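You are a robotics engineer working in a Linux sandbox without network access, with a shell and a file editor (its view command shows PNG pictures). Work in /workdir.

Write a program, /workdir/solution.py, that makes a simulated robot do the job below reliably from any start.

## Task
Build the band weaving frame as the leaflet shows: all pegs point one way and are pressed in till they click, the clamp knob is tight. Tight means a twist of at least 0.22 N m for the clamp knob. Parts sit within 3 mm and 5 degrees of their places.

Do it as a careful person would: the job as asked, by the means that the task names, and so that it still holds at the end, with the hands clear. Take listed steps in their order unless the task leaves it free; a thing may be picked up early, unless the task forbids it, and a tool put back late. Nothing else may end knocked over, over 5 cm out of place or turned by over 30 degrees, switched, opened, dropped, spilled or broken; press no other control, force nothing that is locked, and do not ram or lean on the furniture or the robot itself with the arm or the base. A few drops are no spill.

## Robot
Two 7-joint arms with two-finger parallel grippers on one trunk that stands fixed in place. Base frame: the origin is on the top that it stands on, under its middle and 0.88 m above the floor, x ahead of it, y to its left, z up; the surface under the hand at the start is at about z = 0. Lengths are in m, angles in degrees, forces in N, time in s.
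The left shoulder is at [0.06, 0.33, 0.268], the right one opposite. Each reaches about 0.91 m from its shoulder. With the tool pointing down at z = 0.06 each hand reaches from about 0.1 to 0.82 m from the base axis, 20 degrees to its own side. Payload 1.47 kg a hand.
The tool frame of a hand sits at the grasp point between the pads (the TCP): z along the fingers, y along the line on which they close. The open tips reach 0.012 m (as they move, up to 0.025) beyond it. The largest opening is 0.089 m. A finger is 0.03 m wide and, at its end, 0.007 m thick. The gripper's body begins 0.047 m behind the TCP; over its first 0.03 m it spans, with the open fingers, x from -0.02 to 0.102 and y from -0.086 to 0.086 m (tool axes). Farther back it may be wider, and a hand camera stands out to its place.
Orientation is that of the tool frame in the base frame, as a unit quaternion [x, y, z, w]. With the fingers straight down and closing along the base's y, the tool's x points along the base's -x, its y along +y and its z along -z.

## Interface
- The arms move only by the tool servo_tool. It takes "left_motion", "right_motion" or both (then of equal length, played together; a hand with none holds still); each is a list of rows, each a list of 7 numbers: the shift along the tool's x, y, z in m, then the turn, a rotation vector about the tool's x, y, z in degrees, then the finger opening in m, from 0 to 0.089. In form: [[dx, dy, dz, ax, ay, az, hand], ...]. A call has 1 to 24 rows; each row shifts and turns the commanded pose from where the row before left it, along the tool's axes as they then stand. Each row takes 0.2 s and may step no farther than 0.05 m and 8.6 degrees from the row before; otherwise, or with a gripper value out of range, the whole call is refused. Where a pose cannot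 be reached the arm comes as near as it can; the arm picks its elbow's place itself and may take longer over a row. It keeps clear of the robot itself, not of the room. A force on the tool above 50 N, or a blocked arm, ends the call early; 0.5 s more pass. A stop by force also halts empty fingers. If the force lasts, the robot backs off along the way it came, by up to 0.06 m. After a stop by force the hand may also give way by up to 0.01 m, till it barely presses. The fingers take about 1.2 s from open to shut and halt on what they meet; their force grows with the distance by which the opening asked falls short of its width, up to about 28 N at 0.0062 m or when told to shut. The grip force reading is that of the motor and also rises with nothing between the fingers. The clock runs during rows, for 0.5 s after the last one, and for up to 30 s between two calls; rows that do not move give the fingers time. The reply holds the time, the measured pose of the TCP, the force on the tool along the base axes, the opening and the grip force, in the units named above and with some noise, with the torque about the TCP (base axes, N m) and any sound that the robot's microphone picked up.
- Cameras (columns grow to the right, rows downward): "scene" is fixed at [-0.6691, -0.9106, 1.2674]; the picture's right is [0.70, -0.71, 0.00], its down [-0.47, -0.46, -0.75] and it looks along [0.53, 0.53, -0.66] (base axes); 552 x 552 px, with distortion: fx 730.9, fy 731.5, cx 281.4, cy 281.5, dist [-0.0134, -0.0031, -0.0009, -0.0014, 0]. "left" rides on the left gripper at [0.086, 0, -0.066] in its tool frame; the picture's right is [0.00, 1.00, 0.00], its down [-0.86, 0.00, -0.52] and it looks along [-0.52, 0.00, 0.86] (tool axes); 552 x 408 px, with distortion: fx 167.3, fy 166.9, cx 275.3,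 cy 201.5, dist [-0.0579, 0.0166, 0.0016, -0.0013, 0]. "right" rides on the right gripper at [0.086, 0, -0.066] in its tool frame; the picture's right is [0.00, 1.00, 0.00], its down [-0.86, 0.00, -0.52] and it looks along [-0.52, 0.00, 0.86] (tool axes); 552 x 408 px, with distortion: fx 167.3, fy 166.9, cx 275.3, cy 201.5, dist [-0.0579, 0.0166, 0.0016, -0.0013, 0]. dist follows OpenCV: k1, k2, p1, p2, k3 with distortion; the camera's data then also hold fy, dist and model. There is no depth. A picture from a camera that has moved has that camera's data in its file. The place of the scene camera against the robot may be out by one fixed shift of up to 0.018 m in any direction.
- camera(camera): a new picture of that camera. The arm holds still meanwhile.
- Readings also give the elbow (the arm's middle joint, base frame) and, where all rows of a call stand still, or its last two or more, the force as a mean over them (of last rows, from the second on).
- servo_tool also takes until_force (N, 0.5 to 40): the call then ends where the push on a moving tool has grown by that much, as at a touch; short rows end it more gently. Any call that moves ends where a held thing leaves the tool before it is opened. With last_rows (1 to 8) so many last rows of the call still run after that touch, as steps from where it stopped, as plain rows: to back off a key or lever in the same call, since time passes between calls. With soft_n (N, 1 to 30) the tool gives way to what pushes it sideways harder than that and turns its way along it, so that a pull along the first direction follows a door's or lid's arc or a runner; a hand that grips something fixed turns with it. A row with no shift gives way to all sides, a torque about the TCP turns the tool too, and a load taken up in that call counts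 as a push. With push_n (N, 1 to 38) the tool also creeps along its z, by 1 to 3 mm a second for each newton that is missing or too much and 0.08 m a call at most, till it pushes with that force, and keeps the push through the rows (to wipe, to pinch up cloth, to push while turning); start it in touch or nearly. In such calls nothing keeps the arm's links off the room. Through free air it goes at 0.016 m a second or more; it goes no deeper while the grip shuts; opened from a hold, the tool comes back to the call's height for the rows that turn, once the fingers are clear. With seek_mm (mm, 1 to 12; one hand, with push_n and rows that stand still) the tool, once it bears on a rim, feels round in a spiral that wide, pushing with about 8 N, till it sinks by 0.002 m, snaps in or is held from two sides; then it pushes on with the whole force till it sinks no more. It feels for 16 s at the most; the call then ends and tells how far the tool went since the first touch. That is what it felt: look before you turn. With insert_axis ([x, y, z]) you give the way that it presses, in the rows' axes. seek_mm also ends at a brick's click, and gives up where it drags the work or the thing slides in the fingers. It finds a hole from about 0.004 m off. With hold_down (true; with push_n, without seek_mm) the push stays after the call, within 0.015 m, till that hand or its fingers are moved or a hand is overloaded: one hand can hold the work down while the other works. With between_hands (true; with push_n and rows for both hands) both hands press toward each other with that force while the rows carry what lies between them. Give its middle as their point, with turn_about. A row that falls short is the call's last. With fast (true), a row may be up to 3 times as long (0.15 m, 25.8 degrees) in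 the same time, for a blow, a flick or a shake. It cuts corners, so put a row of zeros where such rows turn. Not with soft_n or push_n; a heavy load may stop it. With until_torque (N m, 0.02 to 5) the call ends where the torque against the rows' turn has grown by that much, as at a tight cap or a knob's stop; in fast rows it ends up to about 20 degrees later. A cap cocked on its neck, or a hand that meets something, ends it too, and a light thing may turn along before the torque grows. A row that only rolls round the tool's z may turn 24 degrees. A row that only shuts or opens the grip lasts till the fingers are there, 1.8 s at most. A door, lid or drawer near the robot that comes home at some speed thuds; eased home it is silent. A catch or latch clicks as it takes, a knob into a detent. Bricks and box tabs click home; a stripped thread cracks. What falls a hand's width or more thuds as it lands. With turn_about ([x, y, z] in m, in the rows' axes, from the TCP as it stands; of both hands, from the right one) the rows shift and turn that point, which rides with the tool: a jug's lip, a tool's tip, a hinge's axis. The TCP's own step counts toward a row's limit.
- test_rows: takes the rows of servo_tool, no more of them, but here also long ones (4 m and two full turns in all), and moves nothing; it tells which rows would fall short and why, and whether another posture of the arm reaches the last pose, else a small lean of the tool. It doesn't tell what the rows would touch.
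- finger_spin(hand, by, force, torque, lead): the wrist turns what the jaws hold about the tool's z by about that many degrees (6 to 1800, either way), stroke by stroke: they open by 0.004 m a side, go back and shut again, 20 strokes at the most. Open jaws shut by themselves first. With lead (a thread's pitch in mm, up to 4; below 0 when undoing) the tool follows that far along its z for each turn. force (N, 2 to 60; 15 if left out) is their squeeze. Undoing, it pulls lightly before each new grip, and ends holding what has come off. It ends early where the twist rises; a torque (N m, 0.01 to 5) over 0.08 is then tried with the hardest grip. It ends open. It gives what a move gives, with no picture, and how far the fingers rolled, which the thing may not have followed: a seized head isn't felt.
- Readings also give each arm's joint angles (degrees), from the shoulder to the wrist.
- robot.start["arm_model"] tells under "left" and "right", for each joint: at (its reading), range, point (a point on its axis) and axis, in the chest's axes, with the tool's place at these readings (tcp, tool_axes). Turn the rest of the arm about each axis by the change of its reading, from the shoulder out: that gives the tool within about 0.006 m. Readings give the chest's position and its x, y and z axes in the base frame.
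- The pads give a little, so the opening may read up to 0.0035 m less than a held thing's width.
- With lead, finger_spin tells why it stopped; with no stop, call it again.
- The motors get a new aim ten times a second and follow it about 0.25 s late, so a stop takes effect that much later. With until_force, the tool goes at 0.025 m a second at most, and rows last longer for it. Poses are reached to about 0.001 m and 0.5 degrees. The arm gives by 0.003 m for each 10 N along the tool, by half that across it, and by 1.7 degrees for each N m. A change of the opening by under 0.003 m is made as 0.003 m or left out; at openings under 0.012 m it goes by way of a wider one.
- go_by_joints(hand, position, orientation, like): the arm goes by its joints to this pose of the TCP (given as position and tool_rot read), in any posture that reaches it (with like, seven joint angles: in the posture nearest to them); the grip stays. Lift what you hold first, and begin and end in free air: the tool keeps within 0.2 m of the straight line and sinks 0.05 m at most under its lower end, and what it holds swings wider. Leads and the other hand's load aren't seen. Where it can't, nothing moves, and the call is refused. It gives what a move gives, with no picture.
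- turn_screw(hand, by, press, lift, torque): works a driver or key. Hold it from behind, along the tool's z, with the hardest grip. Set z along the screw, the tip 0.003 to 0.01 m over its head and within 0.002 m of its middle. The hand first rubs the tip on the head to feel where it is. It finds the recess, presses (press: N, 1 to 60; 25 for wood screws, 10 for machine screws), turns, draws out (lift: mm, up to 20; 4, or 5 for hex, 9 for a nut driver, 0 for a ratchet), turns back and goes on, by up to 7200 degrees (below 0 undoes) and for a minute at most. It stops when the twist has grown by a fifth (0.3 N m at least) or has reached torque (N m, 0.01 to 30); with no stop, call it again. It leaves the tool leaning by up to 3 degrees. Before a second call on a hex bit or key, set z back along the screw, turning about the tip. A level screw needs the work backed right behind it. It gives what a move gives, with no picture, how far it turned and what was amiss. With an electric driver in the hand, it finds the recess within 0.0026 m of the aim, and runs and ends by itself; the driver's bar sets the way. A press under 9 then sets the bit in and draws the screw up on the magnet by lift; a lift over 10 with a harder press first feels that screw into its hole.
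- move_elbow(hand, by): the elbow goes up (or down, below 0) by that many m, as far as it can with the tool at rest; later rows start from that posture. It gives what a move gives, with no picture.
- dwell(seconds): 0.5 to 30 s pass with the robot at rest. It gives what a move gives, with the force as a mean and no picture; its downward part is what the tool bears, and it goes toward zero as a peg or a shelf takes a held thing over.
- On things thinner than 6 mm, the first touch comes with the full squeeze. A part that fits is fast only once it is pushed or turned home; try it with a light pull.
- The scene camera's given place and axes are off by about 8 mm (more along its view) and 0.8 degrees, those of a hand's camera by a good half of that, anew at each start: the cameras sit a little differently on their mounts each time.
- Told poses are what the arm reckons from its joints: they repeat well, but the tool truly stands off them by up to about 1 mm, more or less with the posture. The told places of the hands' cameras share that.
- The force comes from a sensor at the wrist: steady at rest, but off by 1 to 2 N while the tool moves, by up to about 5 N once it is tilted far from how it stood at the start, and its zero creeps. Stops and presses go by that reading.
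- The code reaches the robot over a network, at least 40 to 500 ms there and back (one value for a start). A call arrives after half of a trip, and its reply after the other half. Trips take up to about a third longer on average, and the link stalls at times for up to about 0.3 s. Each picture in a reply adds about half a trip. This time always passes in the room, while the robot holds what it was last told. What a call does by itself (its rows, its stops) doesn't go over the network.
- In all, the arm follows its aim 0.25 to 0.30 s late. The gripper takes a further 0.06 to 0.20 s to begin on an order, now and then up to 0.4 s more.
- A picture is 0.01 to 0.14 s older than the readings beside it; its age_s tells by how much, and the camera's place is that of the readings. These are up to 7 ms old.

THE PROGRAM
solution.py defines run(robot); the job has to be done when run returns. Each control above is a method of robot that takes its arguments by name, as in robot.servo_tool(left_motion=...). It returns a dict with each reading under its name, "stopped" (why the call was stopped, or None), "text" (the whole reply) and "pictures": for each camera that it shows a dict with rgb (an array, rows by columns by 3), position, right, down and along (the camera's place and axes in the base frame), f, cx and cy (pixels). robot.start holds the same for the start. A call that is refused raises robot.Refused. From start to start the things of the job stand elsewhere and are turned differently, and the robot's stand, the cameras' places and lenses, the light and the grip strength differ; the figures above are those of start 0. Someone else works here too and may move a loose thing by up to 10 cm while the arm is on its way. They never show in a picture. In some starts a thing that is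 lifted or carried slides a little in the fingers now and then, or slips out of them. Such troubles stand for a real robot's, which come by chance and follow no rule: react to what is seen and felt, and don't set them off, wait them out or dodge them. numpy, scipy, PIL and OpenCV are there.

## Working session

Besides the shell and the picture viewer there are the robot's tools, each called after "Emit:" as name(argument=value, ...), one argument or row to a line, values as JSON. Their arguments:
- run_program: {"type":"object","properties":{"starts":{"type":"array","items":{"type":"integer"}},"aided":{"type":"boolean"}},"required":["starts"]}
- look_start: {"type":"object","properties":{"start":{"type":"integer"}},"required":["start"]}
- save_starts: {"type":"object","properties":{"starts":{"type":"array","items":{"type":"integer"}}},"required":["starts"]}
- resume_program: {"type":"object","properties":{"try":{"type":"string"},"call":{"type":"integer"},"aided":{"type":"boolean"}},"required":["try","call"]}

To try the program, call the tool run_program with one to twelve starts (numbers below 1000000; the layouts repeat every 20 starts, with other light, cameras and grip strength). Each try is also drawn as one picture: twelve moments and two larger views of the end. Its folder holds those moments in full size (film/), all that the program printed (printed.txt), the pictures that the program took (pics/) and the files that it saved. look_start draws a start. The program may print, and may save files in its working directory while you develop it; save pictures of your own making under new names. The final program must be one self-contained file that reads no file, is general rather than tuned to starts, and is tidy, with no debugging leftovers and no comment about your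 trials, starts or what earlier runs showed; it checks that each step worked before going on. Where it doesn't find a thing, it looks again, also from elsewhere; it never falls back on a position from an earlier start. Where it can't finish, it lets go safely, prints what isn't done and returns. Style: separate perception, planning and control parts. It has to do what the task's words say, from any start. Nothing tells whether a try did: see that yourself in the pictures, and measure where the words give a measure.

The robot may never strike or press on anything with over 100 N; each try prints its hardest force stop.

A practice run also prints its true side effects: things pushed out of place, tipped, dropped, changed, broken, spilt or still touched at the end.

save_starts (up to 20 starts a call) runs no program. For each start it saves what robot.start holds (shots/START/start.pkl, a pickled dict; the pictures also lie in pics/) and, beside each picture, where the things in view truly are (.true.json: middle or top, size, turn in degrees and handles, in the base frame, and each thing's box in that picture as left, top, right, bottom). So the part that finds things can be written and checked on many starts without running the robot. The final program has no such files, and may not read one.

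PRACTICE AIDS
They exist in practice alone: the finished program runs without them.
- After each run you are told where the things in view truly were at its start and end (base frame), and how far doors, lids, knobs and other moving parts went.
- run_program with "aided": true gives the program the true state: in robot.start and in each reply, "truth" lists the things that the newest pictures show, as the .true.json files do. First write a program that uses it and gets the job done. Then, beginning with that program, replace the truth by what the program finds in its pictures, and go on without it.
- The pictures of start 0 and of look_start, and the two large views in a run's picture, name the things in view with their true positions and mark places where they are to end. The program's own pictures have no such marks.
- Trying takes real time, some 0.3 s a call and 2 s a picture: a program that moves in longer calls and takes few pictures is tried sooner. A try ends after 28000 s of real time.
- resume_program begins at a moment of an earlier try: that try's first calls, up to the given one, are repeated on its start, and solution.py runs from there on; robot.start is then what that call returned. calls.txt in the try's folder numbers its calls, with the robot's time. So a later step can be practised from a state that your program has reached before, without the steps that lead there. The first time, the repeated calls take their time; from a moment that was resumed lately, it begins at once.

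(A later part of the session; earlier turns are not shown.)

```bash
cd /workdir; ls; wc -l src/*.py; cat build.sh; cat src/00_head.py src/10_geometry.py src/20_parts.py
```

```text
build.sh
pics
runs
shots
sol.py
solution.py
src
start0
tmp
   17 src/00_head.py
  115 src/10_geometry.py
  214 src/20_parts.py
  156 src/30_body.py
  375 src/40_perception.py
  207 src/50_planning.py
  205 src/55_handling.py
  125 src/60_control.py
 1414 total
#!/bin/bash
cd /workdir; cat src/[0-9]*.py > sol.py; cp sol.py solution.py
"""Builds the band weaving frame in the leaflet's order.

Sections: geometry, the parts, the robot's body, perception, planning, control, the job.
Poses are 4 x 4 matrices in the robot's base frame, lengths in m, angles in degrees.
"""
from dataclasses import dataclass, replace
from itertools import islice, product

import cv2
import numpy as np
from scipy import ndimage
from scipy.sparse.csgraph import dijkstra
from scipy.spatial.transform import Rotation


class Trouble(Exception):
    """A step did not work out; the text says what was seen or felt."""


# ======================================================================================
# Geometry
# ======================================================================================

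UP = np.array([0.0, 0.0, 1.0])


def shift(*offset):
    pose = np.eye(4)
    pose[:3, 3] = np.ravel(offset)
    return pose


def spin(rotation_vector):
    """The pose that turns by a rotation vector given in radians."""
    pose = np.eye(4)
    pose[:3, :3] = cv2.Rodrigues(np.array(rotation_vector, float))[0]
    return pose


def turn(axis, degrees):
    return spin(np.radians(degrees) * np.eye(3)['xyz'.index(axis)])


def flat(x, y, z, yaw):
    return shift(x, y, z) @ turn('z', yaw)


def aim(heading, lean=0.0):
    """A hand that points down, its camera toward heading, its wrist leaning that way."""
    return turn('z', heading) @ turn('y', lean) @ turn('x', 180)


def inverse(pose):
    back = np.eye(4)
    back[:3, :3] = pose[:3, :3].T
    back[:3, 3] = -pose[:3, :3].T @ pose[:3, 3]
    return back


def apply(pose, points):
    return np.asarray(points, float) @ pose[:3, :3].T + pose[:3, 3]


def place_of(pose):
    return pose[:3, 3].copy()


def placed(pose, point):
    """The same orientation at another place."""
    return shift(point - pose[:3, 3]) @ pose


def heading_of(vector):
    return float(np.degrees(np.arctan2(vector[1], vector[0])))


def yaw_of(pose):
    return heading_of(pose[:3, 0])


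def wrap(degrees):
    return (degrees + 180.0) % 360.0 - 180.0


def unit(vectors):
    return vectors / (np.linalg.norm(vectors, axis=-1, keepdims=True) + 1e-12)


def turn_between(a, b):
    """The rotation vector in radians, along a's axes, that takes pose a to pose b."""
    return Rotation.from_matrix(a[:3, :3].T @ b[:3, :3]).as_rotvec()


def angle_between(a, b):
    return float(np.degrees(np.linalg.norm(turn_between(a, b))))


def gap_between(a, b):
    return float(np.linalg.norm(a[:3, 3] - b[:3, 3]))


def blend(a, b, share):
    return placed(a @ spin(turn_between(a, b) * share), a[:3, 3] + (b[:3, 3] - a[:3, 3]) * share)


def grid(*axes):
    return np.array(list(product(*axes)), float)


def spaced(low, high, step):
    return np.linspace(low, high, max(2, int(np.ceil((high - low) / step)) + 1))


def box_distance(points, low, high):
    """Signed distance of points from an upright box."""
    out = np.maximum(low - points, points - high)
    return np.linalg.norm(np.maximum(out, 0), axis=-1) + np.minimum(out.max(-1), 0)


def box_passage(points, rays, low, high):
    """Where each ray enters and leaves an upright box, in lengths of the ray."""
    rays = np.where(abs(rays) < 1e-9, 1e-9, rays)
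    a, b = (low - points) / rays, (high - points) / rays
    return np.minimum(a, b).max(-1), np.maximum(a, b).min(-1)


def ball_passage(points, rays, radius):
    """The same for a ball about the origin; a ray that misses enters and leaves at once."""
    square = (rays * rays).sum(-1) + 1e-15
    nearest = -(points * rays).sum(-1) / square
    half = np.sqrt(np.maximum(nearest ** 2 - ((points * points).sum(-1) - radius ** 2) / square, 0))
    return nearest - half, nearest + half


# ======================================================================================
# The parts. Each has its axes as in the built frame: x along the rail from the stud to
# the tall post, y from the pegs' heads to the posts, z up.
# ======================================================================================

RAIL_Y, RAIL_TOP, PLATE_TOP = 0.042, 0.0615, 0.0215
STUD_X, STUD_TOP = -0.125, 0.106
MORTISE_X = {'short post': -0.02, 'tall post': 0.115}
MORTISE_DEPTH = 0.032
POST_LENGTH = {'short post': 0.18, 'tall post': 0.215}
HOLES = {'short post': (0.058, 0.108, 0.158), 'tall post': (0.055, 0.101, 0.147, 0.193)}
POST_FACE = 0.01
PEG_END, TENON = 0.047, 0.014
BLOCK_HEIGHT, WASHER_HEIGHT, KNOB_HEIGHT = 0.024, 0.003, 0.02
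TRAY_TOP = 0.008
CRADLES = [(-0.116 + 0.046 * k, y, 0.0245) for y, count in ((0.06, 4), (-0.06, 3))
           for k in range(count)]
BLOCK_REST, WASHER_STAND = (0.0944, 0.0755, 0.026), (0.0345, -0.0695, 0.017)
SQUARE = ((-1, -1), (1, -1), (1, 1), (-1, 1))


def line(a, b, step=0.008):
    """Points along a straight edge, each with the edge's direction."""
    a, b = np.array(a, float), np.array(b, float)
    count = int(np.clip(np.linalg.norm(b - a) / step, 3, 16))
    share = (np.arange(count)[:, None] + 1) / (count + 1)
    return np.hstack([a + share * (b - a), np.tile(unit(b - a), (count, 1))])


def outline(corners):
    return np.vstack([line(a, b) for a, b in zip(corners, corners[1:] + corners[:1])])


def ring(centre, axis, radius, count=12):
    first = unit(np.cross(axis, (0.3, 0.5, 0.8)))
    second = np.cross(axis, first)
    angle = np.arange(count)[:, None] * 2 * np.pi / count
    return np.hstack([centre + radius * (np.cos(angle) * first + np.sin(angle) * second),
                      np.cos(angle) * second - np.sin(angle) * first])


def prism(profile, half_length):
    """The edges of a (y, z) profile drawn out along x."""
    ends = [outline([(x, y, z) for y, z in profile]) for x in (-half_length, half_length)]
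    return np.vstack(ends + [line((-half_length, y, z), (half_length, y, z)) for y, z in profile])


def slab(half_length, y0, y1, z0, z1):
    return prism([(y0, z0), (y1, z0), (y1, z1), (y0, z1)], half_length)


class Shape:
    """A part's solid boxes (low, high) and rods (start, end, radius), and how it looks.

    The skin lists colours, each with points inside the part that show it; the rests are
    the turns in which the part can lie.
    """

    def __init__(self, name, skin, boxes=(), rods=(), edges=(), holes=(), rests=(np.eye(4),)):
        self.name, self.skin, self.rests = name, skin, rests
        self.boxes = [np.array(box, float) for box in boxes]
        self.rods = [(np.array(a, float), np.array(b, float), radius) for a, b, radius in rods]
        rims = [ring(np.array(centre), axis, radius, 10) for centre, axis, radius in holes]
        rims += [ring(end, unit(b - a), radius) for a, b, radius in self.rods for end in (a, b)]
        self.edges = np.vstack([*edges, *rims])
        self.solids = list(self.boxes)
        for a, b, radius in self.rods:
            girth = radius * (1 - abs(unit(b - a)))
            self.solids.append(np.array([np.minimum(a, b) - girth, np.maximum(a, b) + girth]))
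        self.low, self.high = np.min(self.solids, (0, 1)), np.max(self.solids, (0, 1))
        self.middle, self.size = (self.low + self.high) / 2, np.linalg.norm(self.high - self.low)
        self.inner = np.vstack([points for _, points in skin])
        self.corners = np.vstack([grid(*solid.T) for solid in self.solids])
        balls = []
        for low, high in self.solids:
            radius = float(np.clip(min(high - low) / 2, 0.003, 0.011))
            centres = grid(*(spaced(lo + radius, hi - radius, 0.02) if hi - lo > 2.1 * radius
                             else [(lo + hi) / 2] for lo, hi in zip(low, high)))
            balls.append(np.c_[centres, np.full(len(centres), radius)])
        self.balls = np.vstack(balls)

    def lying(self, rest, x, y, yaw, floor=0.0):
        """The pose in that rest with the middle over (x, y) and the lowest point on the floor."""
        pose = flat(x, y, 0, yaw) @ rest @ shift(-self.middle)
        return shift(0, 0, floor - apply(pose, self.corners)[:, 2].min()) @ pose

    def distance(self, points):
        return np.min([box_distance(points, *solid) for solid in self.solids], 0)

    def edges_from(self, eye):
        """The sharp edges, and the rods' sides as they show to an eye."""
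        sides = []
        for a, b, radius in self.rods:
            axis = unit(b - a)
            toward = eye - a - axis * ((eye - a) @ axis)
            near = radius / max(np.linalg.norm(toward), 1e-9)
            if near < 0.9 and np.linalg.norm(b - a) > 0.005:
                for side in (-1, 1):
                    out = near * unit(toward) + side * np.sqrt(1 - near ** 2) * np.cross(axis, unit(toward))
                    sides.append(line(a + radius * out, b + radius * out))
        return np.vstack([self.edges, *sides])

    def hides(self, points, eye, margin):
        """Which points the part, grown by the margin, hides from an eye."""
        rays = eye - points
        hidden = np.zeros(len(points), bool)
        for index, (low, high) in enumerate(self.solids):
            enter, leave = box_passage(points, rays, low - margin, high + margin)
            if index >= len(self.boxes):
                a, b, radius = self.rods[index - len(self.boxes)]
                across = 1 - abs(unit(b - a))
                first, last = ball_passage((points - a) * across, rays * across, radius + margin)
                enter, leave = np.maximum(enter, first), np.minimum(leave, last)
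            hidden |= np.maximum(enter, 0) < np.minimum(leave, 1)
        return hidden


def post_shape(name):
    length = POST_LENGTH[name]
    return Shape(name, [('pale wood', grid((-.012, .012), [0], spaced(.006, length - .006, .02)))],
                 boxes=[((-.018, -POST_FACE, 0), (.018, POST_FACE, length))],
                 edges=[slab(.018, -POST_FACE, POST_FACE, 0, length)],
                 holes=[((0, -POST_FACE, z), (0, 1, 0), .0062) for z in HOLES[name]],
                 rests=[turn('x', -90) @ turn('z', roll) for roll in (0, 90, 180, 270)])


def peg_shape(name, colour):
    shoulder = (0, PEG_END - TENON, 0)
    return Shape(name, [(colour, grid((-.003, .003), spaced(-.043, .043, .013), [0]))],
                 rods=[((0, -PEG_END, 0), shoulder, .008), (shoulder, (0, PEG_END, 0), .006)])


BASE = Shape(
    'base',
    [('red wood', np.vstack([grid(spaced(-.15, .15, .05), (-.055, -.02), [.012]),
                             grid((-.15, -.09, -.06, .02, .07, .15), (.032, .052), [.052])]))],
    boxes=[((-.16, -.065, 0), (.16, .065, PLATE_TOP)), ((-.16, .023, 0), (.16, .061, RAIL_TOP))],
    rods=[((STUD_X, RAIL_Y, RAIL_TOP), (STUD_X, RAIL_Y, STUD_TOP), .004)],
    edges=[prism([(-.065, 0), (.065, 0), (.065, PLATE_TOP), (.061, PLATE_TOP), (.061, RAIL_TOP),
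                  (.023, RAIL_TOP), (.023, PLATE_TOP), (-.065, PLATE_TOP)], .16)]
    + [outline([(x + dx * .0184, RAIL_Y + dy * .0103, RAIL_TOP) for dx, dy in SQUARE])
       for x in MORTISE_X.values()])
POSTS = {name: post_shape(name) for name in POST_LENGTH}
WARP_PEG, DARK_PEG = peg_shape('warp peg', 'pale wood'), peg_shape('dark peg', 'dark wood')
BLOCK = Shape(
    'tension block',
    [('dark wood', grid((-.012, 0, .012), (-.02, -.01, .01, .02), [.012])),
     ('pale wood', grid((-.003, .003), spaced(-.085, -.04, .015), [.012]))],
    boxes=[((-.018, -.0265, 0), (.018, .0265, BLOCK_HEIGHT)),
           ((-.018, -.0265, -.014), (.018, -.02, 0)), ((-.018, .02, -.014), (.018, .0265, 0))],
    rods=[((0, -.0895, .012), (0, -.0265, .012), .008)],
    edges=[prism([(-.0265, -.014), (-.02, -.014), (-.02, 0), (.02, 0), (.02, -.014), (.0265, -.014),
                  (.0265, BLOCK_HEIGHT), (-.0265, BLOCK_HEIGHT)], .018)],
    holes=[((0, 0, z), UP, .0045) for z in (0, BLOCK_HEIGHT)],
    rests=[turn('y', roll) for roll in (0, 90, 180, 270)])
WASHER = Shape('washer', [('brass', ring(UP * .002, UP, .0085)[:, :3])],
               rods=[((0, 0, 0), (0, 0, WASHER_HEIGHT), .0128)], holes=[((0, 0, WASHER_HEIGHT), UP, .0045)])
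KNOB = Shape('clamp knob', [('black', ring(UP * .014, UP, .0115)[:, :3])],
             rods=[((0, 0, .007), (0, 0, KNOB_HEIGHT), .0165), ((0, 0, 0), (0, 0, .007), .01)],
             holes=[((0, 0, z), UP, .004) for z in (0, KNOB_HEIGHT)],
             rests=[np.eye(4), turn('x', 180)])
TRAY = Shape(
    'tray',
    [('grey', np.vstack([grid(spaced(-.1, .13, .046), (-.103, 0), [.006]),
                         grid((-.134, -.093, -.047, .055, .132), (-.08, -.04, .04, .1), [.006])])),
     ('pale wood', np.array([(x, y + dy, .018) for x, y, _ in CRADLES for dy in (-.026, .02)]))],
    boxes=[((-.139, -.11, 0), (.139, .11, TRAY_TOP)),
           (np.add(BLOCK_REST, (-.022, -.012, -.018)), np.add(BLOCK_REST, (.022, .012, 0))),
           (np.add(WASHER_STAND, (-.007, -.007, -.009)), np.add(WASHER_STAND, (.007, .007, 0)))]
    + [((x - .013, y + dy - .003, TRAY_TOP), (x + .013, y + dy + .003, .023))
       for x, y, _ in CRADLES for dy in (-.026, .02)],
    edges=[outline([(x * .139, y * .11, TRAY_TOP) for x, y in SQUARE])])

# The leaflet's card leans back; its z runs up the card.
LEAFLET = Shape('leaflet', [('paper', np.vstack([grid(spaced(-.2, .2, .04), [0], [.007]),
                                                  grid((-.205, .205), [0], spaced(.02, .17, .03))]))],
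                boxes=[((-.21, 0, 0), (.21, .001, .306))], rests=[turn('x', -30)],
                edges=[outline([(-.21, 0, 0), (.21, 0, 0), (.21, 0, .306), (-.21, 0, .306)])])

# Where each part belongs, from the base or, for a peg, from its post.
POST_SEAT = {name: shift(x, RAIL_Y, RAIL_TOP - MORTISE_DEPTH) for name, x in MORTISE_X.items()}
BLOCK_SEAT = shift(STUD_X, RAIL_Y, RAIL_TOP)
WASHER_SEAT = BLOCK_SEAT @ shift(0, 0, BLOCK_HEIGHT)
KNOB_SEAT = WASHER_SEAT @ shift(0, 0, WASHER_HEIGHT)


def peg_seat(height):
    return shift(0, TENON - POST_FACE - PEG_END, height)


@dataclass(eq=False)
class Thing:
    """A thing in the room; one that rides on a carrier has its pose from that."""
    shape: Shape
    offset: np.ndarray
    carrier: object = None

    @property
    def pose(self):
        return self.offset if self.carrier is None else self.carrier.pose @ self.offset

    def put(self, pose, carrier=None):
        self.carrier = carrier
        self.offset = pose if carrier is None else inverse(carrier.pose) @ pose

    @property
    def middle(self):
        return apply(self.pose, self.shape.middle)

    def rides_on(self, other):
        """Whether it is the other, or moves with it."""
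        return self is other or isinstance(self.carrier, Thing) and self.carrier.rides_on(other)
```

```bash
cd /workdir; cat src/30_body.py src/40_perception.py
```

```text
# ======================================================================================
# The robot's body: kinematics, and balls (x, y, z, radius) that enclose it
# ======================================================================================

HANDS = ('left', 'right')
WIDEST = 0.089

FOLDED = (0, 0, 0, 180, 0, 0, 0)
JOINT_MARGIN = np.array([8, 6, 8, 4, 6, 6, 6], float)

# Link number, then the ball about the right shoulder in the folded posture.
LINK_BALLS = np.array([
    (0, 0, 0, -.255, .064), (0, 0, 0, -.21, .052), (0, 0, 0, -.17, .052), (0, 0, 0, -.13, .052),
    (1, 0, 0, -.07, .055), (1, 0, 0, 0, .06), (1, 0, .04, 0, .056),
    (2, 0, .08, 0, .054), (2, 0, .075, .05, .052), (2, 0, .075, .1, .048), (2, 0, .02, .11, .054),
    (2, 0, 0, .16, .052),
    (3, 0, 0, .21, .05), (3, .025, 0, .255, .05), (3, .052, 0, .293, .054),
    (4, .052, -.06, .293, .052), (4, .1, -.06, .26, .05), (4, .12, -.025, .215, .05),
    (4, .13, 0, .15, .048),
    (5, .13, 0, .1, .046), (5, .13, -.03, .05, .044), (5, .13, -.055, 0, .042),
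    (5, .13, -.06, -.055, .044),
    (6, .13, 0, -.05, .048), (6, .168, 0, -.05, .045), (6, .206, 0, -.04, .044),
    (6, .206, 0, -.075, .042), (6, .206, 0, -.105, .041),
    (7, .206, 0, -.135, .041)])

# The stand between the arms.
STAND_BALLS = np.array(
    [(0, 0, .02, .062), (0.01, 0, .07, .05), (.05, 0, .09, .035)]
    + [(-.17 * s, 0, .11 + .61 * s, .04) for s in np.linspace(0, 1, 15)]
    + [(-.15, y, z, .12) for y in (-.05, .05) for z in (.78, .9)])

HOUSING_BALLS = np.vstack([
    np.c_[grid((-.015, 0, .015), spaced(-.04, .04, .016), (-.058, -.076)), np.full(36, .013)],
    np.c_[grid((-.015, .015), (-.03, 0, .03), (-.1, -.125)), np.full(12, .023)],
    [(-.044, y, z, .016) for y in (-.007, .007) for z in (-.09, -.108)],
    [(x, y, z, .012) for x, z in ((.097, -.074), (.102, -.084), (.082, -.084), (.086, -.092))
     for y in (-.006, .006)],
    [(.068, 0, -.101, .009), (.052, 0, -.112, .009), (0, .047, -.165, .012),
     (0, -.047, -.165, .012)]])


def finger_reach(width):
    """How far the finger tips lie beyond the TCP at this opening."""
    return 0.055 * np.sqrt(1 - (width / 0.11 - 0.164) ** 2) - 0.030


def finger_balls(width):
    tip, pad = finger_reach(width), width / 2
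    elbow = np.array([0.048 + 0.36 * width, -0.039 - 3.4 * width ** 2])
    root = np.array([pad + 0.018, tip - 0.05])
    one = [(x, pad + .0035, tip - z, .0037) for x in (-.011, -.004, .004, .011)
           for z in (.0037, .011)]
    one += [(x, pad + .0065, tip - z, .007) for x in (-.008, .008) for z in (.02, .03, .04)]
    one += [(x, *root, .011) for x in (-.006, .006)]
    one += [(0, *(root + (elbow - root) * share), .009) for share in (0.5, 1.0)]
    one += [(0, (elbow[0] + .045) / 2, (elbow[1] - .085) / 2, .01)]
    return np.vstack([one, np.array(one) * (1, -1, 1, 1)])


def gripper_boxes(width):
    """Boxes in the tool's frame that cover the gripper as its camera sees it."""
    tip, pad = finger_reach(width), width / 2
    one = np.array([((-.016, pad - .0005, tip - .025), (.016, pad + .011, tip + .001)),
                    ((-.016, pad - .0005, tip - .062), (.016, pad + .02, tip - .025)),
                    ((-.017, pad + .003, -.08), (.017, .06 + .36 * width, tip - .04))])
    return [((-.03, -.058, -.15), (.031, .058, -.046)), *one, *np.sort(one * (1, -1, 1), 1)]


class Chain:
    """One arm's kinematics, from the model that the robot tells; joints in degrees."""

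    def __init__(self, start, hand):
        model = start['arm_model'][hand]
        chest = np.array(start['chest axes']).T
        self.hand = hand
        self.low, self.high = np.array(model['range'], float).T
        self.zero = np.array(model['at'], float)
        self.points = np.array(model['point']) @ chest.T + start['chest position']
        self.axes = unit(np.array(model['axis']) @ chest.T)
        self.tool = shift(chest @ model['tcp'] + start['chest position'])
        self.tool[:3, :3] = Rotation.from_matrix(chest @ np.array(model['tool_axes']).T).as_matrix()
        self.shoulder = self.points[0]
        self.sense = np.sign(self.axes[0, 2])
        self.links = LINK_BALLS[:, 0].astype(int)
        at_zero = np.linalg.inv(self.frames(FOLDED)[0])[self.links]
        centres = LINK_BALLS[:, 1:4] * (1, self.sense, 1) + self.shoulder
        self.centres = np.einsum('nij,nj->ni', at_zero[:, :3, :3], centres) + at_zero[:, :3, 3]
        self.radii = LINK_BALLS[:, 4]

    def frames(self, joints):
        """How each link (0 is the foot) has moved from the told posture."""
        angles = np.radians(np.atleast_2d(joints) - self.zero)[..., None, None]
        cross = np.cross(np.eye(3), self.axes[:, None])
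        steps = np.tile(np.eye(4), angles.shape[:2] + (1, 1))
        steps[..., :3, :3] += np.sin(angles) * cross + (1 - np.cos(angles)) * (cross @ cross)
        steps[..., :3, 3] = self.points - np.einsum('njab,jb->nja', steps[..., :3, :3], self.points)
        frames = [np.broadcast_to(np.eye(4), steps[:, 0].shape)]
        for joint in range(7):
            frames.append(frames[-1] @ steps[:, joint])
        return np.stack(frames, 1)

    def pose(self, joints):
        return self.frames(joints)[0, 7] @ self.tool

    def body(self, joints):
        """The middles of the link balls and the tool's pose, for each posture."""
        frames = self.frames(joints)
        own = frames[:, self.links]
        centres = np.einsum('nkij,kj->nki', own[..., :3, :3], self.centres) + own[..., :3, 3]
        return centres, frames[:, 7] @ self.tool

    def solve(self, poses, joints, settle=True):
        """Joints for each pose from its seed, and whether they reach it.

        With settle, the elbow also drifts up over the line from the shoulder to the wrist.
        """
        joints = np.array(joints, float)
        low, high = self.low + JOINT_MARGIN, self.high - JOINT_MARGIN
        error = np.ones(len(joints))
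        busy = np.arange(len(joints))
        for step in range(45):
            q, goal = joints[busy], poses[busy]
            frames = self.frames(q)
            tool = frames[:, 7] @ self.tool
            axes = np.einsum('njab,jb->nja', frames[:, :7, :3, :3], self.axes)
            points = np.einsum('njab,jb->nja', frames[:, :7, :3, :3], self.points) + frames[:, :7, :3, 3]
            twist = Rotation.from_matrix(goal[:, :3, :3] @ tool[:, :3, :3].transpose(0, 2, 1)).as_rotvec()
            miss = np.hstack([goal[:, :3, 3] - tool[:, :3, 3], 0.3 * twist])
            error[busy] = abs(miss).max(1)
            jacobian = np.concatenate([np.cross(axes, tool[:, None, :3, 3] - points), 0.3 * axes], 2)
            drift = np.zeros_like(q)
            if settle and step < 20:
                drift[:, 2] = -0.3 * np.radians(q[:, 2])
            for _ in range(2):
                rest = miss - np.einsum('nja,nj->na', jacobian, drift)
                normal = jacobian.transpose(0, 2, 1) @ jacobian + 3e-4 * np.eye(6)
                move = drift + (jacobian @ np.linalg.solve(normal, rest[..., None]))[..., 0]
                free = ~(((q <= low) & (move < 0)) | ((q >= high) & (move > 0)))
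                jacobian, drift = jacobian * free[..., None], drift * free
            move /= np.maximum(1, abs(move).max(1, keepdims=True) / 0.4)
            joints[busy] = np.clip(q + np.degrees(move), low, high)
            if not settle or step >= 20:
                busy = busy[error[busy] > 1e-4]
            if not len(busy):
                break
        return joints, error < 5e-4

    def seeds(self, pose):
        """Postures to start from: the elbow up, the wrist bent either way."""
        wrist = apply(pose, (0, 0, -0.247)) - self.shoulder
        first = self.sense * heading_of(wrist)
        return [(first, -10, 0, 125, fifth, sixth, last)
                for fifth, sixth in ((0, 65), (70, 70), (-70, 70), (150, -50), (-150, -50))
                for last in (-110, 0, 110)]


# ======================================================================================
# Perception: parts are proposed by their colours and placed by their edges
# ======================================================================================

# Redness, blueness and lightness against the table's colour, in logs: mean and spread.
COLOURS = {
    'table': ((.02, 0, -.05), (.085, .035, .4)),
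    'red wood': ((.81, -.27, -.5), (.08, .08, .38)),
    'pale wood': ((.54, -.26, 0), (.05, .055, .3)),
    'dark wood': ((.58, -.1, -.8), (.07, .055, .28)),
    'brass': ((.58, -.48, -.4), (.09, .13, .35)),
    'black': ((.39, .04, -1.1), (.045, .04, .28)),
    'grey': ((.35, .03, -.25), (.045, .035, .17)),
    'paper': ((.41, -.01, .15), (.04, .04, .2))}
EDGE_STEP = 0.07
SURE = 0.68
TALLEST = 0.29

# How far a thing may be from where it is thought to be: m along and degrees about x, y, z.
ON_ITS_FLOOR = (.01, .01, .0005, .1, .1, 8)
ANYHOW = (.01, .01, .008, 8, 8, 8)
IN_THE_FINGERS = (.004, .0004, .004, .4, 5, .4)
MOUNT_PLAY = (.005, .005, .005, .6, .6, .6)


@dataclass(eq=False)
class Mount:
    """How a camera truly sits, against its told place."""
    offset: np.ndarray


class View:
    """A hand camera's picture, and how far it sees before the robot is in the way."""

    def __init__(self, picture, mount, limb, limbs):
        self.mount = mount
        self.told = shift(picture['position'])
        self.told[:3, :3] = Rotation.from_matrix(
            np.array([picture['right'], picture['down'], picture['along']]).T).as_matrix()
        self.focal = np.array([picture['f'], picture['fy']])
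        self.centre = np.array([picture['cx'], picture['cy']])
        self.distortion = np.array(picture['dist'], float)
        rgb = np.asarray(picture['rgb'], np.float32)
        self.size = np.array(rgb.shape[1::-1])
        self.light = np.log(rgb + 25)
        pixels = np.moveaxis(np.indices(rgb[::2, ::2, 0].shape)[::-1], 0, -1) * 2.0
        plane = cv2.undistortPoints(((pixels - self.centre) / self.focal).reshape(-1, 1, 2), np.eye(3), self.distortion)
        self.rays = unit(np.dstack([plane.reshape(pixels.shape), np.ones(pixels.shape[:2])])).astype(np.float32)
        self.depth = self.robot_depth(limb, limbs)
        self.colours = self.classify(rgb)

    @property
    def pose(self):
        return self.told @ self.mount.offset

    @property
    def eye(self):
        return place_of(self.pose)

    def robot_depth(self, limb, limbs):
        rays, depth = self.rays, np.full(self.rays.shape[:2], 9.0)
        in_tool = inverse(limb.pose) @ self.pose
        for low, high in gripper_boxes(limb.width):
            enter, leave = box_passage(in_tool[:3, 3], rays @ in_tool[:3, :3].T, np.array(low), np.array(high))
            depth = np.where((0 < enter) & (enter < leave), np.minimum(depth, enter), depth)
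        balls = np.vstack([STAND_BALLS] + [other.balls()[:len(LINK_BALLS) if other is limb else None]
                                           for other in limbs.values()])
        for centre, radius in zip(apply(inverse(self.pose), balls[:, :3]), balls[:, 3]):
            along = rays @ centre
            hit = (along > radius) & (centre @ centre - along ** 2 < radius ** 2)
            depth[hit] = np.minimum(depth[hit], along[hit] - radius / 2)
        depth = cv2.erode(depth, np.ones((2, 2)))
        return cv2.resize(depth, tuple(self.size), interpolation=cv2.INTER_NEAREST).astype(np.float32)

    def classify(self, rgb):
        """For each colour, how surely each pixel shows it."""
        red, green, blue = np.log(cv2.GaussianBlur(rgb, (0, 0), 0.7) + 12).transpose(2, 0, 1)
        traits = np.stack([red - green, blue - green, (red + green + blue) / 3], -1)
        table = (traits[..., 0] < -0.2) & (abs(traits[..., 1] + 0.05) < 0.2) & (self.depth > 1)
        traits -= np.median(traits[table], 0) if table.sum() > 300 else (-0.39, -0.08, 5.0)
        likely = {name: np.exp(-0.5 * (((traits - mean) / spread) ** 2).sum(-1))
                  for name, (mean, spread) in COLOURS.items()}
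        rivals = 0.25 * sum(likely.values()) + 0.005
        return {name: (value / (0.75 * value + rivals)).astype(np.float32) for name, value in likely.items()}

    def project(self, points):
        """Pixels of points in the room; those far outside the picture stay outside it."""
        local = apply(inverse(self.pose), points)
        x, y = (local[..., axis] / np.maximum(local[..., 2], 1e-4) for axis in (0, 1))
        square = np.minimum(x * x + y * y, 6.0)
        k1, k2, p1, p2, k3 = self.distortion
        scale = 1 + square * (k1 + square * (k2 + square * k3))
        bent = np.where(square < 6.0, 1.0, 0.0)
        return np.stack([x * scale + bent * (2 * p1 * x * y + p2 * (square + 2 * x * x)),
                         y * scale + bent * (2 * p2 * x * y + p1 * (square + 2 * y * y))], -1) * self.focal + self.centre

    def read(self, image, pixels):
        """An image's values at pixels, zero outside it."""
        return ndimage.map_coordinates(image, [pixels[..., 1], pixels[..., 0]], order=1)

    def sees(self, points, things=(), own=None):
        """The points' pixels, and which of them neither the robot nor a thing hides."""
        pixels, eye = self.project(points), self.eye
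        seen = self.read(self.depth, pixels) > np.linalg.norm(points - eye, axis=-1)
        for thing in things:
            if seen.any() and passes_near(thing, points[seen], eye):
                back = inverse(thing.pose)
                seen[seen] = ~thing.shape.hides(apply(back, points[seen]), apply(back, eye),
                                                -0.0004 if thing is own else -0.0008)
        return pixels, seen

    def find_edges(self, thing, things, reach):
        """For the thing's edge points that show: the points, the pixels of the steps in colour
        found within reach, the normals there and whether a step was found."""
        edges = thing.shape.edges_from(apply(inverse(thing.pose), self.eye))
        points = apply(thing.pose, edges[:, :3])
        pixels, seen = self.sees(points, things, thing)
        seen &= (np.minimum(pixels, self.size - pixels) > reach + 3).all(1)
        edges, points, pixels = edges[seen], points[seen], pixels[seen]
        along = unit(self.project(apply(thing.pose, edges[:, :3] + 1e-4 * edges[:, 3:])) - pixels)
        normals = along[:, ::-1] * (1, -1)
        steps = np.arange(-reach - 1, reach + 1.01, 0.5)
        scan = pixels[:, None] + steps[:, None] * normals[:, None]
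        profile = np.stack([sum(self.read(self.light[..., channel], scan + side * along[:, None])
                                for side in (-1, 0, 1)) / 3 for channel in range(3)], -1)
        slope = np.linalg.norm(profile[:, 2:] - profile[:, :-2], axis=-1)
        before, here, after = slope[:, :-2], slope[:, 1:-1], slope[:, 2:]
        clear = self.read(self.depth, scan[:, 2:-2]) > np.linalg.norm(points - self.eye, axis=1)[:, None]
        peaks = here * ((here >= before) & (here > after) & (here > EDGE_STEP) & clear)
        best = np.arange(len(pixels)), (np.sqrt(peaks) * np.exp(-0.5 * (steps[2:-2] / reach) ** 2)).argmax(1)
        offset = steps[2:-2][best[1]] + 0.25 * (before - after)[best] / np.minimum(
            (before - 2 * here + after)[best], -1e-9)
        return edges[:, :3], pixels + offset[:, None] * normals, normals, peaks[best] > 0


def passes_near(thing, points, eye):
    enter, leave = ball_passage(points - thing.middle, eye - points, thing.shape.size / 2)
    return (np.maximum(enter, 0) < np.minimum(leave, 1)).any()


def play_of(thing, spread):
    """A thing's freedom in a fit: about its middle, or about the hand that holds it."""
    return thing, thing.carrier.pose if isinstance(thing.carrier, Limb) else shift(thing.middle), spread


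def fit(views, things, plays, reaches=(6, 4, 3, 2, 1.5)):
    """Moves the plays' things, and camera mounts among them, till their edges meet the pictures'."""
    spread = np.concatenate([np.r_[play[:3], np.radians(play[3:])] for _, _, play in plays])
    moved = np.zeros(len(spread))
    shown = [thing for thing in things if any(thing.rides_on(target) for target, _, _ in plays)]
    for reach in reaches:
        found = [(view, thing, *view.find_edges(thing, things, reach)) for view in views for thing in shown]
        for _ in range(3):
            normal, pull = np.diag(spread ** -2.0), -moved / spread ** 2
            for view, thing, local, pixels, normals, good in found:
                points = apply(thing.pose, local[good])
                nudged = view.project(points + np.vstack([np.zeros(3), 1e-5 * np.eye(3)])[:, None])
                miss, *others = ((nudged - pixels[good]) * normals[good]).sum(-1)
                slope = (np.array(others) - miss).T / 1e-5
                jacobian = np.zeros((len(points), len(spread)))
                for k, (target, frame, _) in enumerate(plays):
                    if target is view.mount or thing.rides_on(target):
                        sign, frame = (-1, view.pose) if target is view.mount else (1, frame)
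                        jacobian[:, 6 * k:6 * k + 6] = sign * np.hstack(
                            [slope @ frame[:3, :3], np.cross(points - frame[:3, 3], slope) @ frame[:3, :3]])
                weighted = jacobian.T / (1 + (miss / (reach / 4)) ** 2) / max(1.0, reach / 3) ** 2
                normal += weighted @ jacobian
                pull -= weighted @ miss
            step = np.linalg.solve(normal, pull)
            moved += step
            for (target, frame, _), part in zip(plays, step.reshape(-1, 6)):
                change = shift(part[:3]) @ spin(part[3:])
                if isinstance(target, Mount):
                    target.offset = target.offset @ change
                else:
                    target.put(frame @ change @ inverse(frame) @ target.pose, target.carrier)


@dataclass
class Evidence:
    """How many of a thing's edge points were looked for and found, and how its colours agree."""
    sought: int = 0
    found: int = 0
    colour: float = 0.0

    @property
    def agreement(self):
        return self.found / max(self.sought, 8) * min(1.0, 0.2 + self.colour)

    @property
    def weight(self):
        return (3 * self.found - 2 * self.sought) * self.colour


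def evidence(thing, views, things):
    edges, colours = [], []
    others = [other for other in things if other is not thing]
    for view in views:
        edges.extend(view.find_edges(thing, others + [thing], 1.5)[3])
        for colour, points in thing.shape.skin:
            pixels, seen = view.sees(apply(thing.pose, points), others)
            colours.extend(view.read(view.colours[colour], pixels[seen]))
    return Evidence(len(edges), int(np.sum(edges)), float(np.mean(colours)) if colours else 0.0)


def best_views(views, thing, count):
    """Those views that show a thing best: whole, near and from above."""
    inner = apply(thing.pose, thing.shape.inner)
    worth = [view.sees(inner)[1].mean() ** 3 * unit(view.eye - thing.middle)[2] / np.linalg.norm(view.eye - thing.middle)
             for view in views]
    return [views[k] for k in np.argsort(worth)[::-1][:count] if worth[k] > 0]


def proposals(shape, views, things, window, floors, count):
    """Poses within a window, clear of the things, at which the shape's colours fit the pictures."""
    cell = float(np.clip(shape.size / 45, 0.002, 0.006))
    border = int(shape.size / 2 / cell) + 8
    xs, ys = (np.arange(low - border * cell, high + border * cell, cell) for low, high in np.reshape(window, (2, 2)))
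    plane = np.stack(np.meshgrid(xs, ys, [0.0], indexing='ij'), -1)[:, :, 0]
    layers = {}

    def layer(colour, height):
        level = round(height / (2 * cell))
        if (colour, level) not in layers:
            points, total, weights = plane + UP * level * 2 * cell, 0, 1e-6
            for view in views:
                pixels, seen = view.sees(points)
                away = view.eye - points
                weight = seen * (away[..., 2] / (away ** 2).sum(-1)) ** 4
                total, weights = total + weight * view.read(view.colours[colour], pixels), weights + weight
            layers[colour, level] = (total / weights).astype(np.float32)
        return layers[colour, level]

    round_part = shape in (WASHER, KNOB)
    peaks = []
    for rest, floor in product(shape.rests, floors):
        pose = shape.lying(rest, 0, 0, 0, floor)
        half = abs(apply(pose, shape.corners)).max(0) + 2.5 * cell
        halo = outline([(x * half[0], y * half[1], floor + 0.005) for x, y in SQUARE])[::2, :3]
        marks = [(colour, apply(pose, points), 1 / len(shape.skin)) for colour, points in shape.skin]
        marks.append((shape.skin[0][0], halo, -0.8))
        for yaw in np.arange(0, 1 if round_part else 360, 6):
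            score = np.zeros((len(xs) - 2 * border, len(ys) - 2 * border), np.float32)
            for colour, points, weight in marks:
                for x, y, z in apply(turn('z', yaw), points):
                    i, j = border + round(x / cell), border + round(y / cell)
                    score += weight / len(points) * layer(colour, z)[i:i + score.shape[0], j:j + score.shape[1]]
            tops = np.argwhere((score == cv2.dilate(score, np.ones((9, 9)))) & (score > 0.25))
            peaks += [(score[i, j], xs[i + border], ys[j + border], yaw, rest, floor) for i, j in tops]
    poses = []
    for _, x, y, yaw, rest, floor in sorted(peaks, key=lambda peak: -peak[0])[:3000]:
        pose = shape.lying(rest, x, y, yaw, floor)
        if all(np.linalg.norm(apply(pose, shape.middle) - apply(other, shape.middle)) > 8 * cell
               or angle_between(pose, other) > 30 for other in poses) and not overlaps(Thing(shape, pose), things):
            poses.append(pose)
            if len(poses) == count:
                break
    return poses


def overlaps(thing, others):
    """Whether much of a thing would lie within one of the others."""
    inner = apply(thing.pose, thing.shape.inner)
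    return any(np.mean(other.shape.distance(apply(inverse(other.pose), inner)) < 0) > 0.25 for other in others
               if np.linalg.norm(other.middle - thing.middle) < (other.shape.size + thing.shape.size) / 2)


def best_fitting(shape, poses, views, things, spread, view_count=3):
    """Fits the shape from each pose; gives the thing that the pictures bear out best, if any."""
    best, most = None, 0.0
    for pose in poses:
        thing = Thing(shape, pose)
        near = best_views(views, thing, view_count)
        if near:
            fit(near, things + [thing], [play_of(thing, spread)], (9, 7, 5, 4, 3, 2, 1.5)[0 if shape.size > 0.25 else 2:])
            seen = evidence(thing, near, things)
            if seen.agreement > SURE and seen.weight > most and not overlaps(thing, things):
                best, most = thing, seen.weight
    return best


def search(shape, views, things, window, floors=(0.0,), spread=ON_ITS_FLOOR, view_count=3):
    """A thing of that shape within the window (x0, x1, y0, y1), other than the known things."""
    poses = proposals(shape, views, things, window, floors, 6 + 2 * len(shape.rests))
    return best_fitting(shape, poses, views, things, spread, view_count)


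class Clutter:
    """How high unknown things reach over the table, from where the pictures show it bare.

    Near the robot, and where the arms stood, nothing is taken to be higher than TALLEST.
    Farther out, what is unseen or tall may go on up to the ceiling.
    """
    CELL = 0.008
    ORIGIN = np.array([-0.1, -0.88, 0.0])
    SIZE = (105, 221, int(TALLEST / CELL) + 9)

    def __init__(self, limbs):
        self.points = self.ORIGIN + self.CELL * np.moveaxis(np.indices(self.SIZE), 0, -1)
        x, y = self.points[:, :, 0, 0], self.points[:, :, 0, 1]
        self.near = (x < 0.36) | ((abs(y) < 0.46) & (x < 0.66))
        for limb in limbs.values():
            self.near |= np.hypot(x - limb.pose[0, 3], y - limb.pose[1, 3]) < 0.19
        self.heights = np.full(self.SIZE[:2], TALLEST)
        self.distance = None

    def carve(self, views, things):
        """Takes the heights anew: no higher than the lines of sight allow and the outlines need."""
        self.heights = np.full(self.SIZE[:2], TALLEST)
        sights = [(view, *self.sight_floors(view, things)) for view in views]
        for view, floors, _ in sights:
            doubtful = self.points[..., 2] < self.heights[..., None]
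            points = self.points[doubtful]
            pixels, seen = view.sees(points)
            free = np.zeros(self.SIZE, bool)
            free[doubtful] = seen & (points[:, 2] >= ndimage.map_coordinates(
                floors, pixels.T[::-1] / 2, order=0, cval=np.inf))
            self.heights = np.minimum(self.heights, np.where(free, self.points[..., 2], TALLEST).min(-1))
        self.heights[self.heights <= self.CELL] = 0
        for thing in things:
            self.heights[self.footprint(thing)] = 0
        roof = cv2.dilate(self.heights, np.ones((3, 3)))
        blobs, count = ndimage.label(roof)
        needed = np.zeros(count + 1)
        for view, _, strange in sights:
            rays = view.rays[strange] @ view.pose[:3, :3].T
            rays, levels = rays[rays[:, 2] < -0.35], self.points[0, 0, :, 2]
            along = view.eye[:2] + (rays[:, :2] / rays[:, 2:])[:, None] * (levels - view.eye[2])[:, None]
            i, j = np.clip(np.round((along - self.ORIGIN[:2]) / self.CELL), 0, np.subtract(self.SIZE[:2], 1)
                           ).astype(int).transpose(2, 0, 1)
            inside = levels < roof[i, j]
            first = inside.argmax(1)
            met = blobs[i, j][np.arange(len(rays)), first] * inside.any(1)
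            for blob in np.unique(met):
                needed[blob] = max(needed[blob], np.percentile(levels[first[met == blob]], 97))
        needed[blobs[self.heights == TALLEST]] = TALLEST
        self.heights = np.minimum(self.heights, needed[blobs] + 0.018)
        self.distance = None

    @staticmethod
    def sight_floors(view, things):
        """The height down to which each pixel's line of sight is free, and the pixels that
        show neither the table nor a known thing nor the robot."""
        bare = cv2.morphologyEx((view.colours['table'] > 0.3).astype(np.uint8), cv2.MORPH_CLOSE, np.ones((3, 3)))
        bare = cv2.erode(bare, np.ones((2, 2)))[::2, ::2] > 0
        floors, strange = np.where(bare, 0, np.inf), ~bare & (view.depth[::2, ::2] > 1)
        for thing in things:
            local = inverse(thing.pose) @ view.pose
            alike = sum(view.colours[colour][::2, ::2] for colour, _ in thing.shape.skin) > 0.5
            for low, high in thing.shape.solids[:3]:
                enter, leave = box_passage(local[:3, 3], view.rays @ local[:3, :3].T, low - 0.003, high + 0.003)
                met = (0 < enter) & (enter < leave)
                strange &= ~met
                height = view.eye[2] + enter * (view.rays @ view.pose[2, :3])
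                floors = np.where(met & alike & ~bare, np.where(floors < 1, np.maximum(floors, height), height), floors)
        return floors, strange

    def footprint(self, thing):
        """The cells under and right beside a thing."""
        cells = np.round((apply(thing.pose, thing.shape.corners) - self.ORIGIN) / self.CELL).astype(np.int32)
        cover = np.zeros(self.SIZE[:2], np.uint8)
        cv2.fillConvexPoly(cover, cv2.convexHull(cells[:, [1, 0]].copy()), 1)
        return cv2.dilate(cover, np.ones((3, 3))) > 0

    def gap(self, points):
        """The distance of points from the clutter, below zero inside it."""
        if self.distance is None:
            heights = np.where(~self.near & (self.heights > 0.1), np.inf, self.heights)
            solid = self.points[..., 2] < heights[..., None]
            self.distance = self.CELL * np.where(solid, 0.5 - ndimage.distance_transform_edt(solid),
                                                 ndimage.distance_transform_edt(~solid) - 0.5)
        cells = np.moveaxis((points - self.ORIGIN) / self.CELL, -1, 0)
        return ndimage.map_coordinates(self.distance, cells, order=1, mode='nearest')
```

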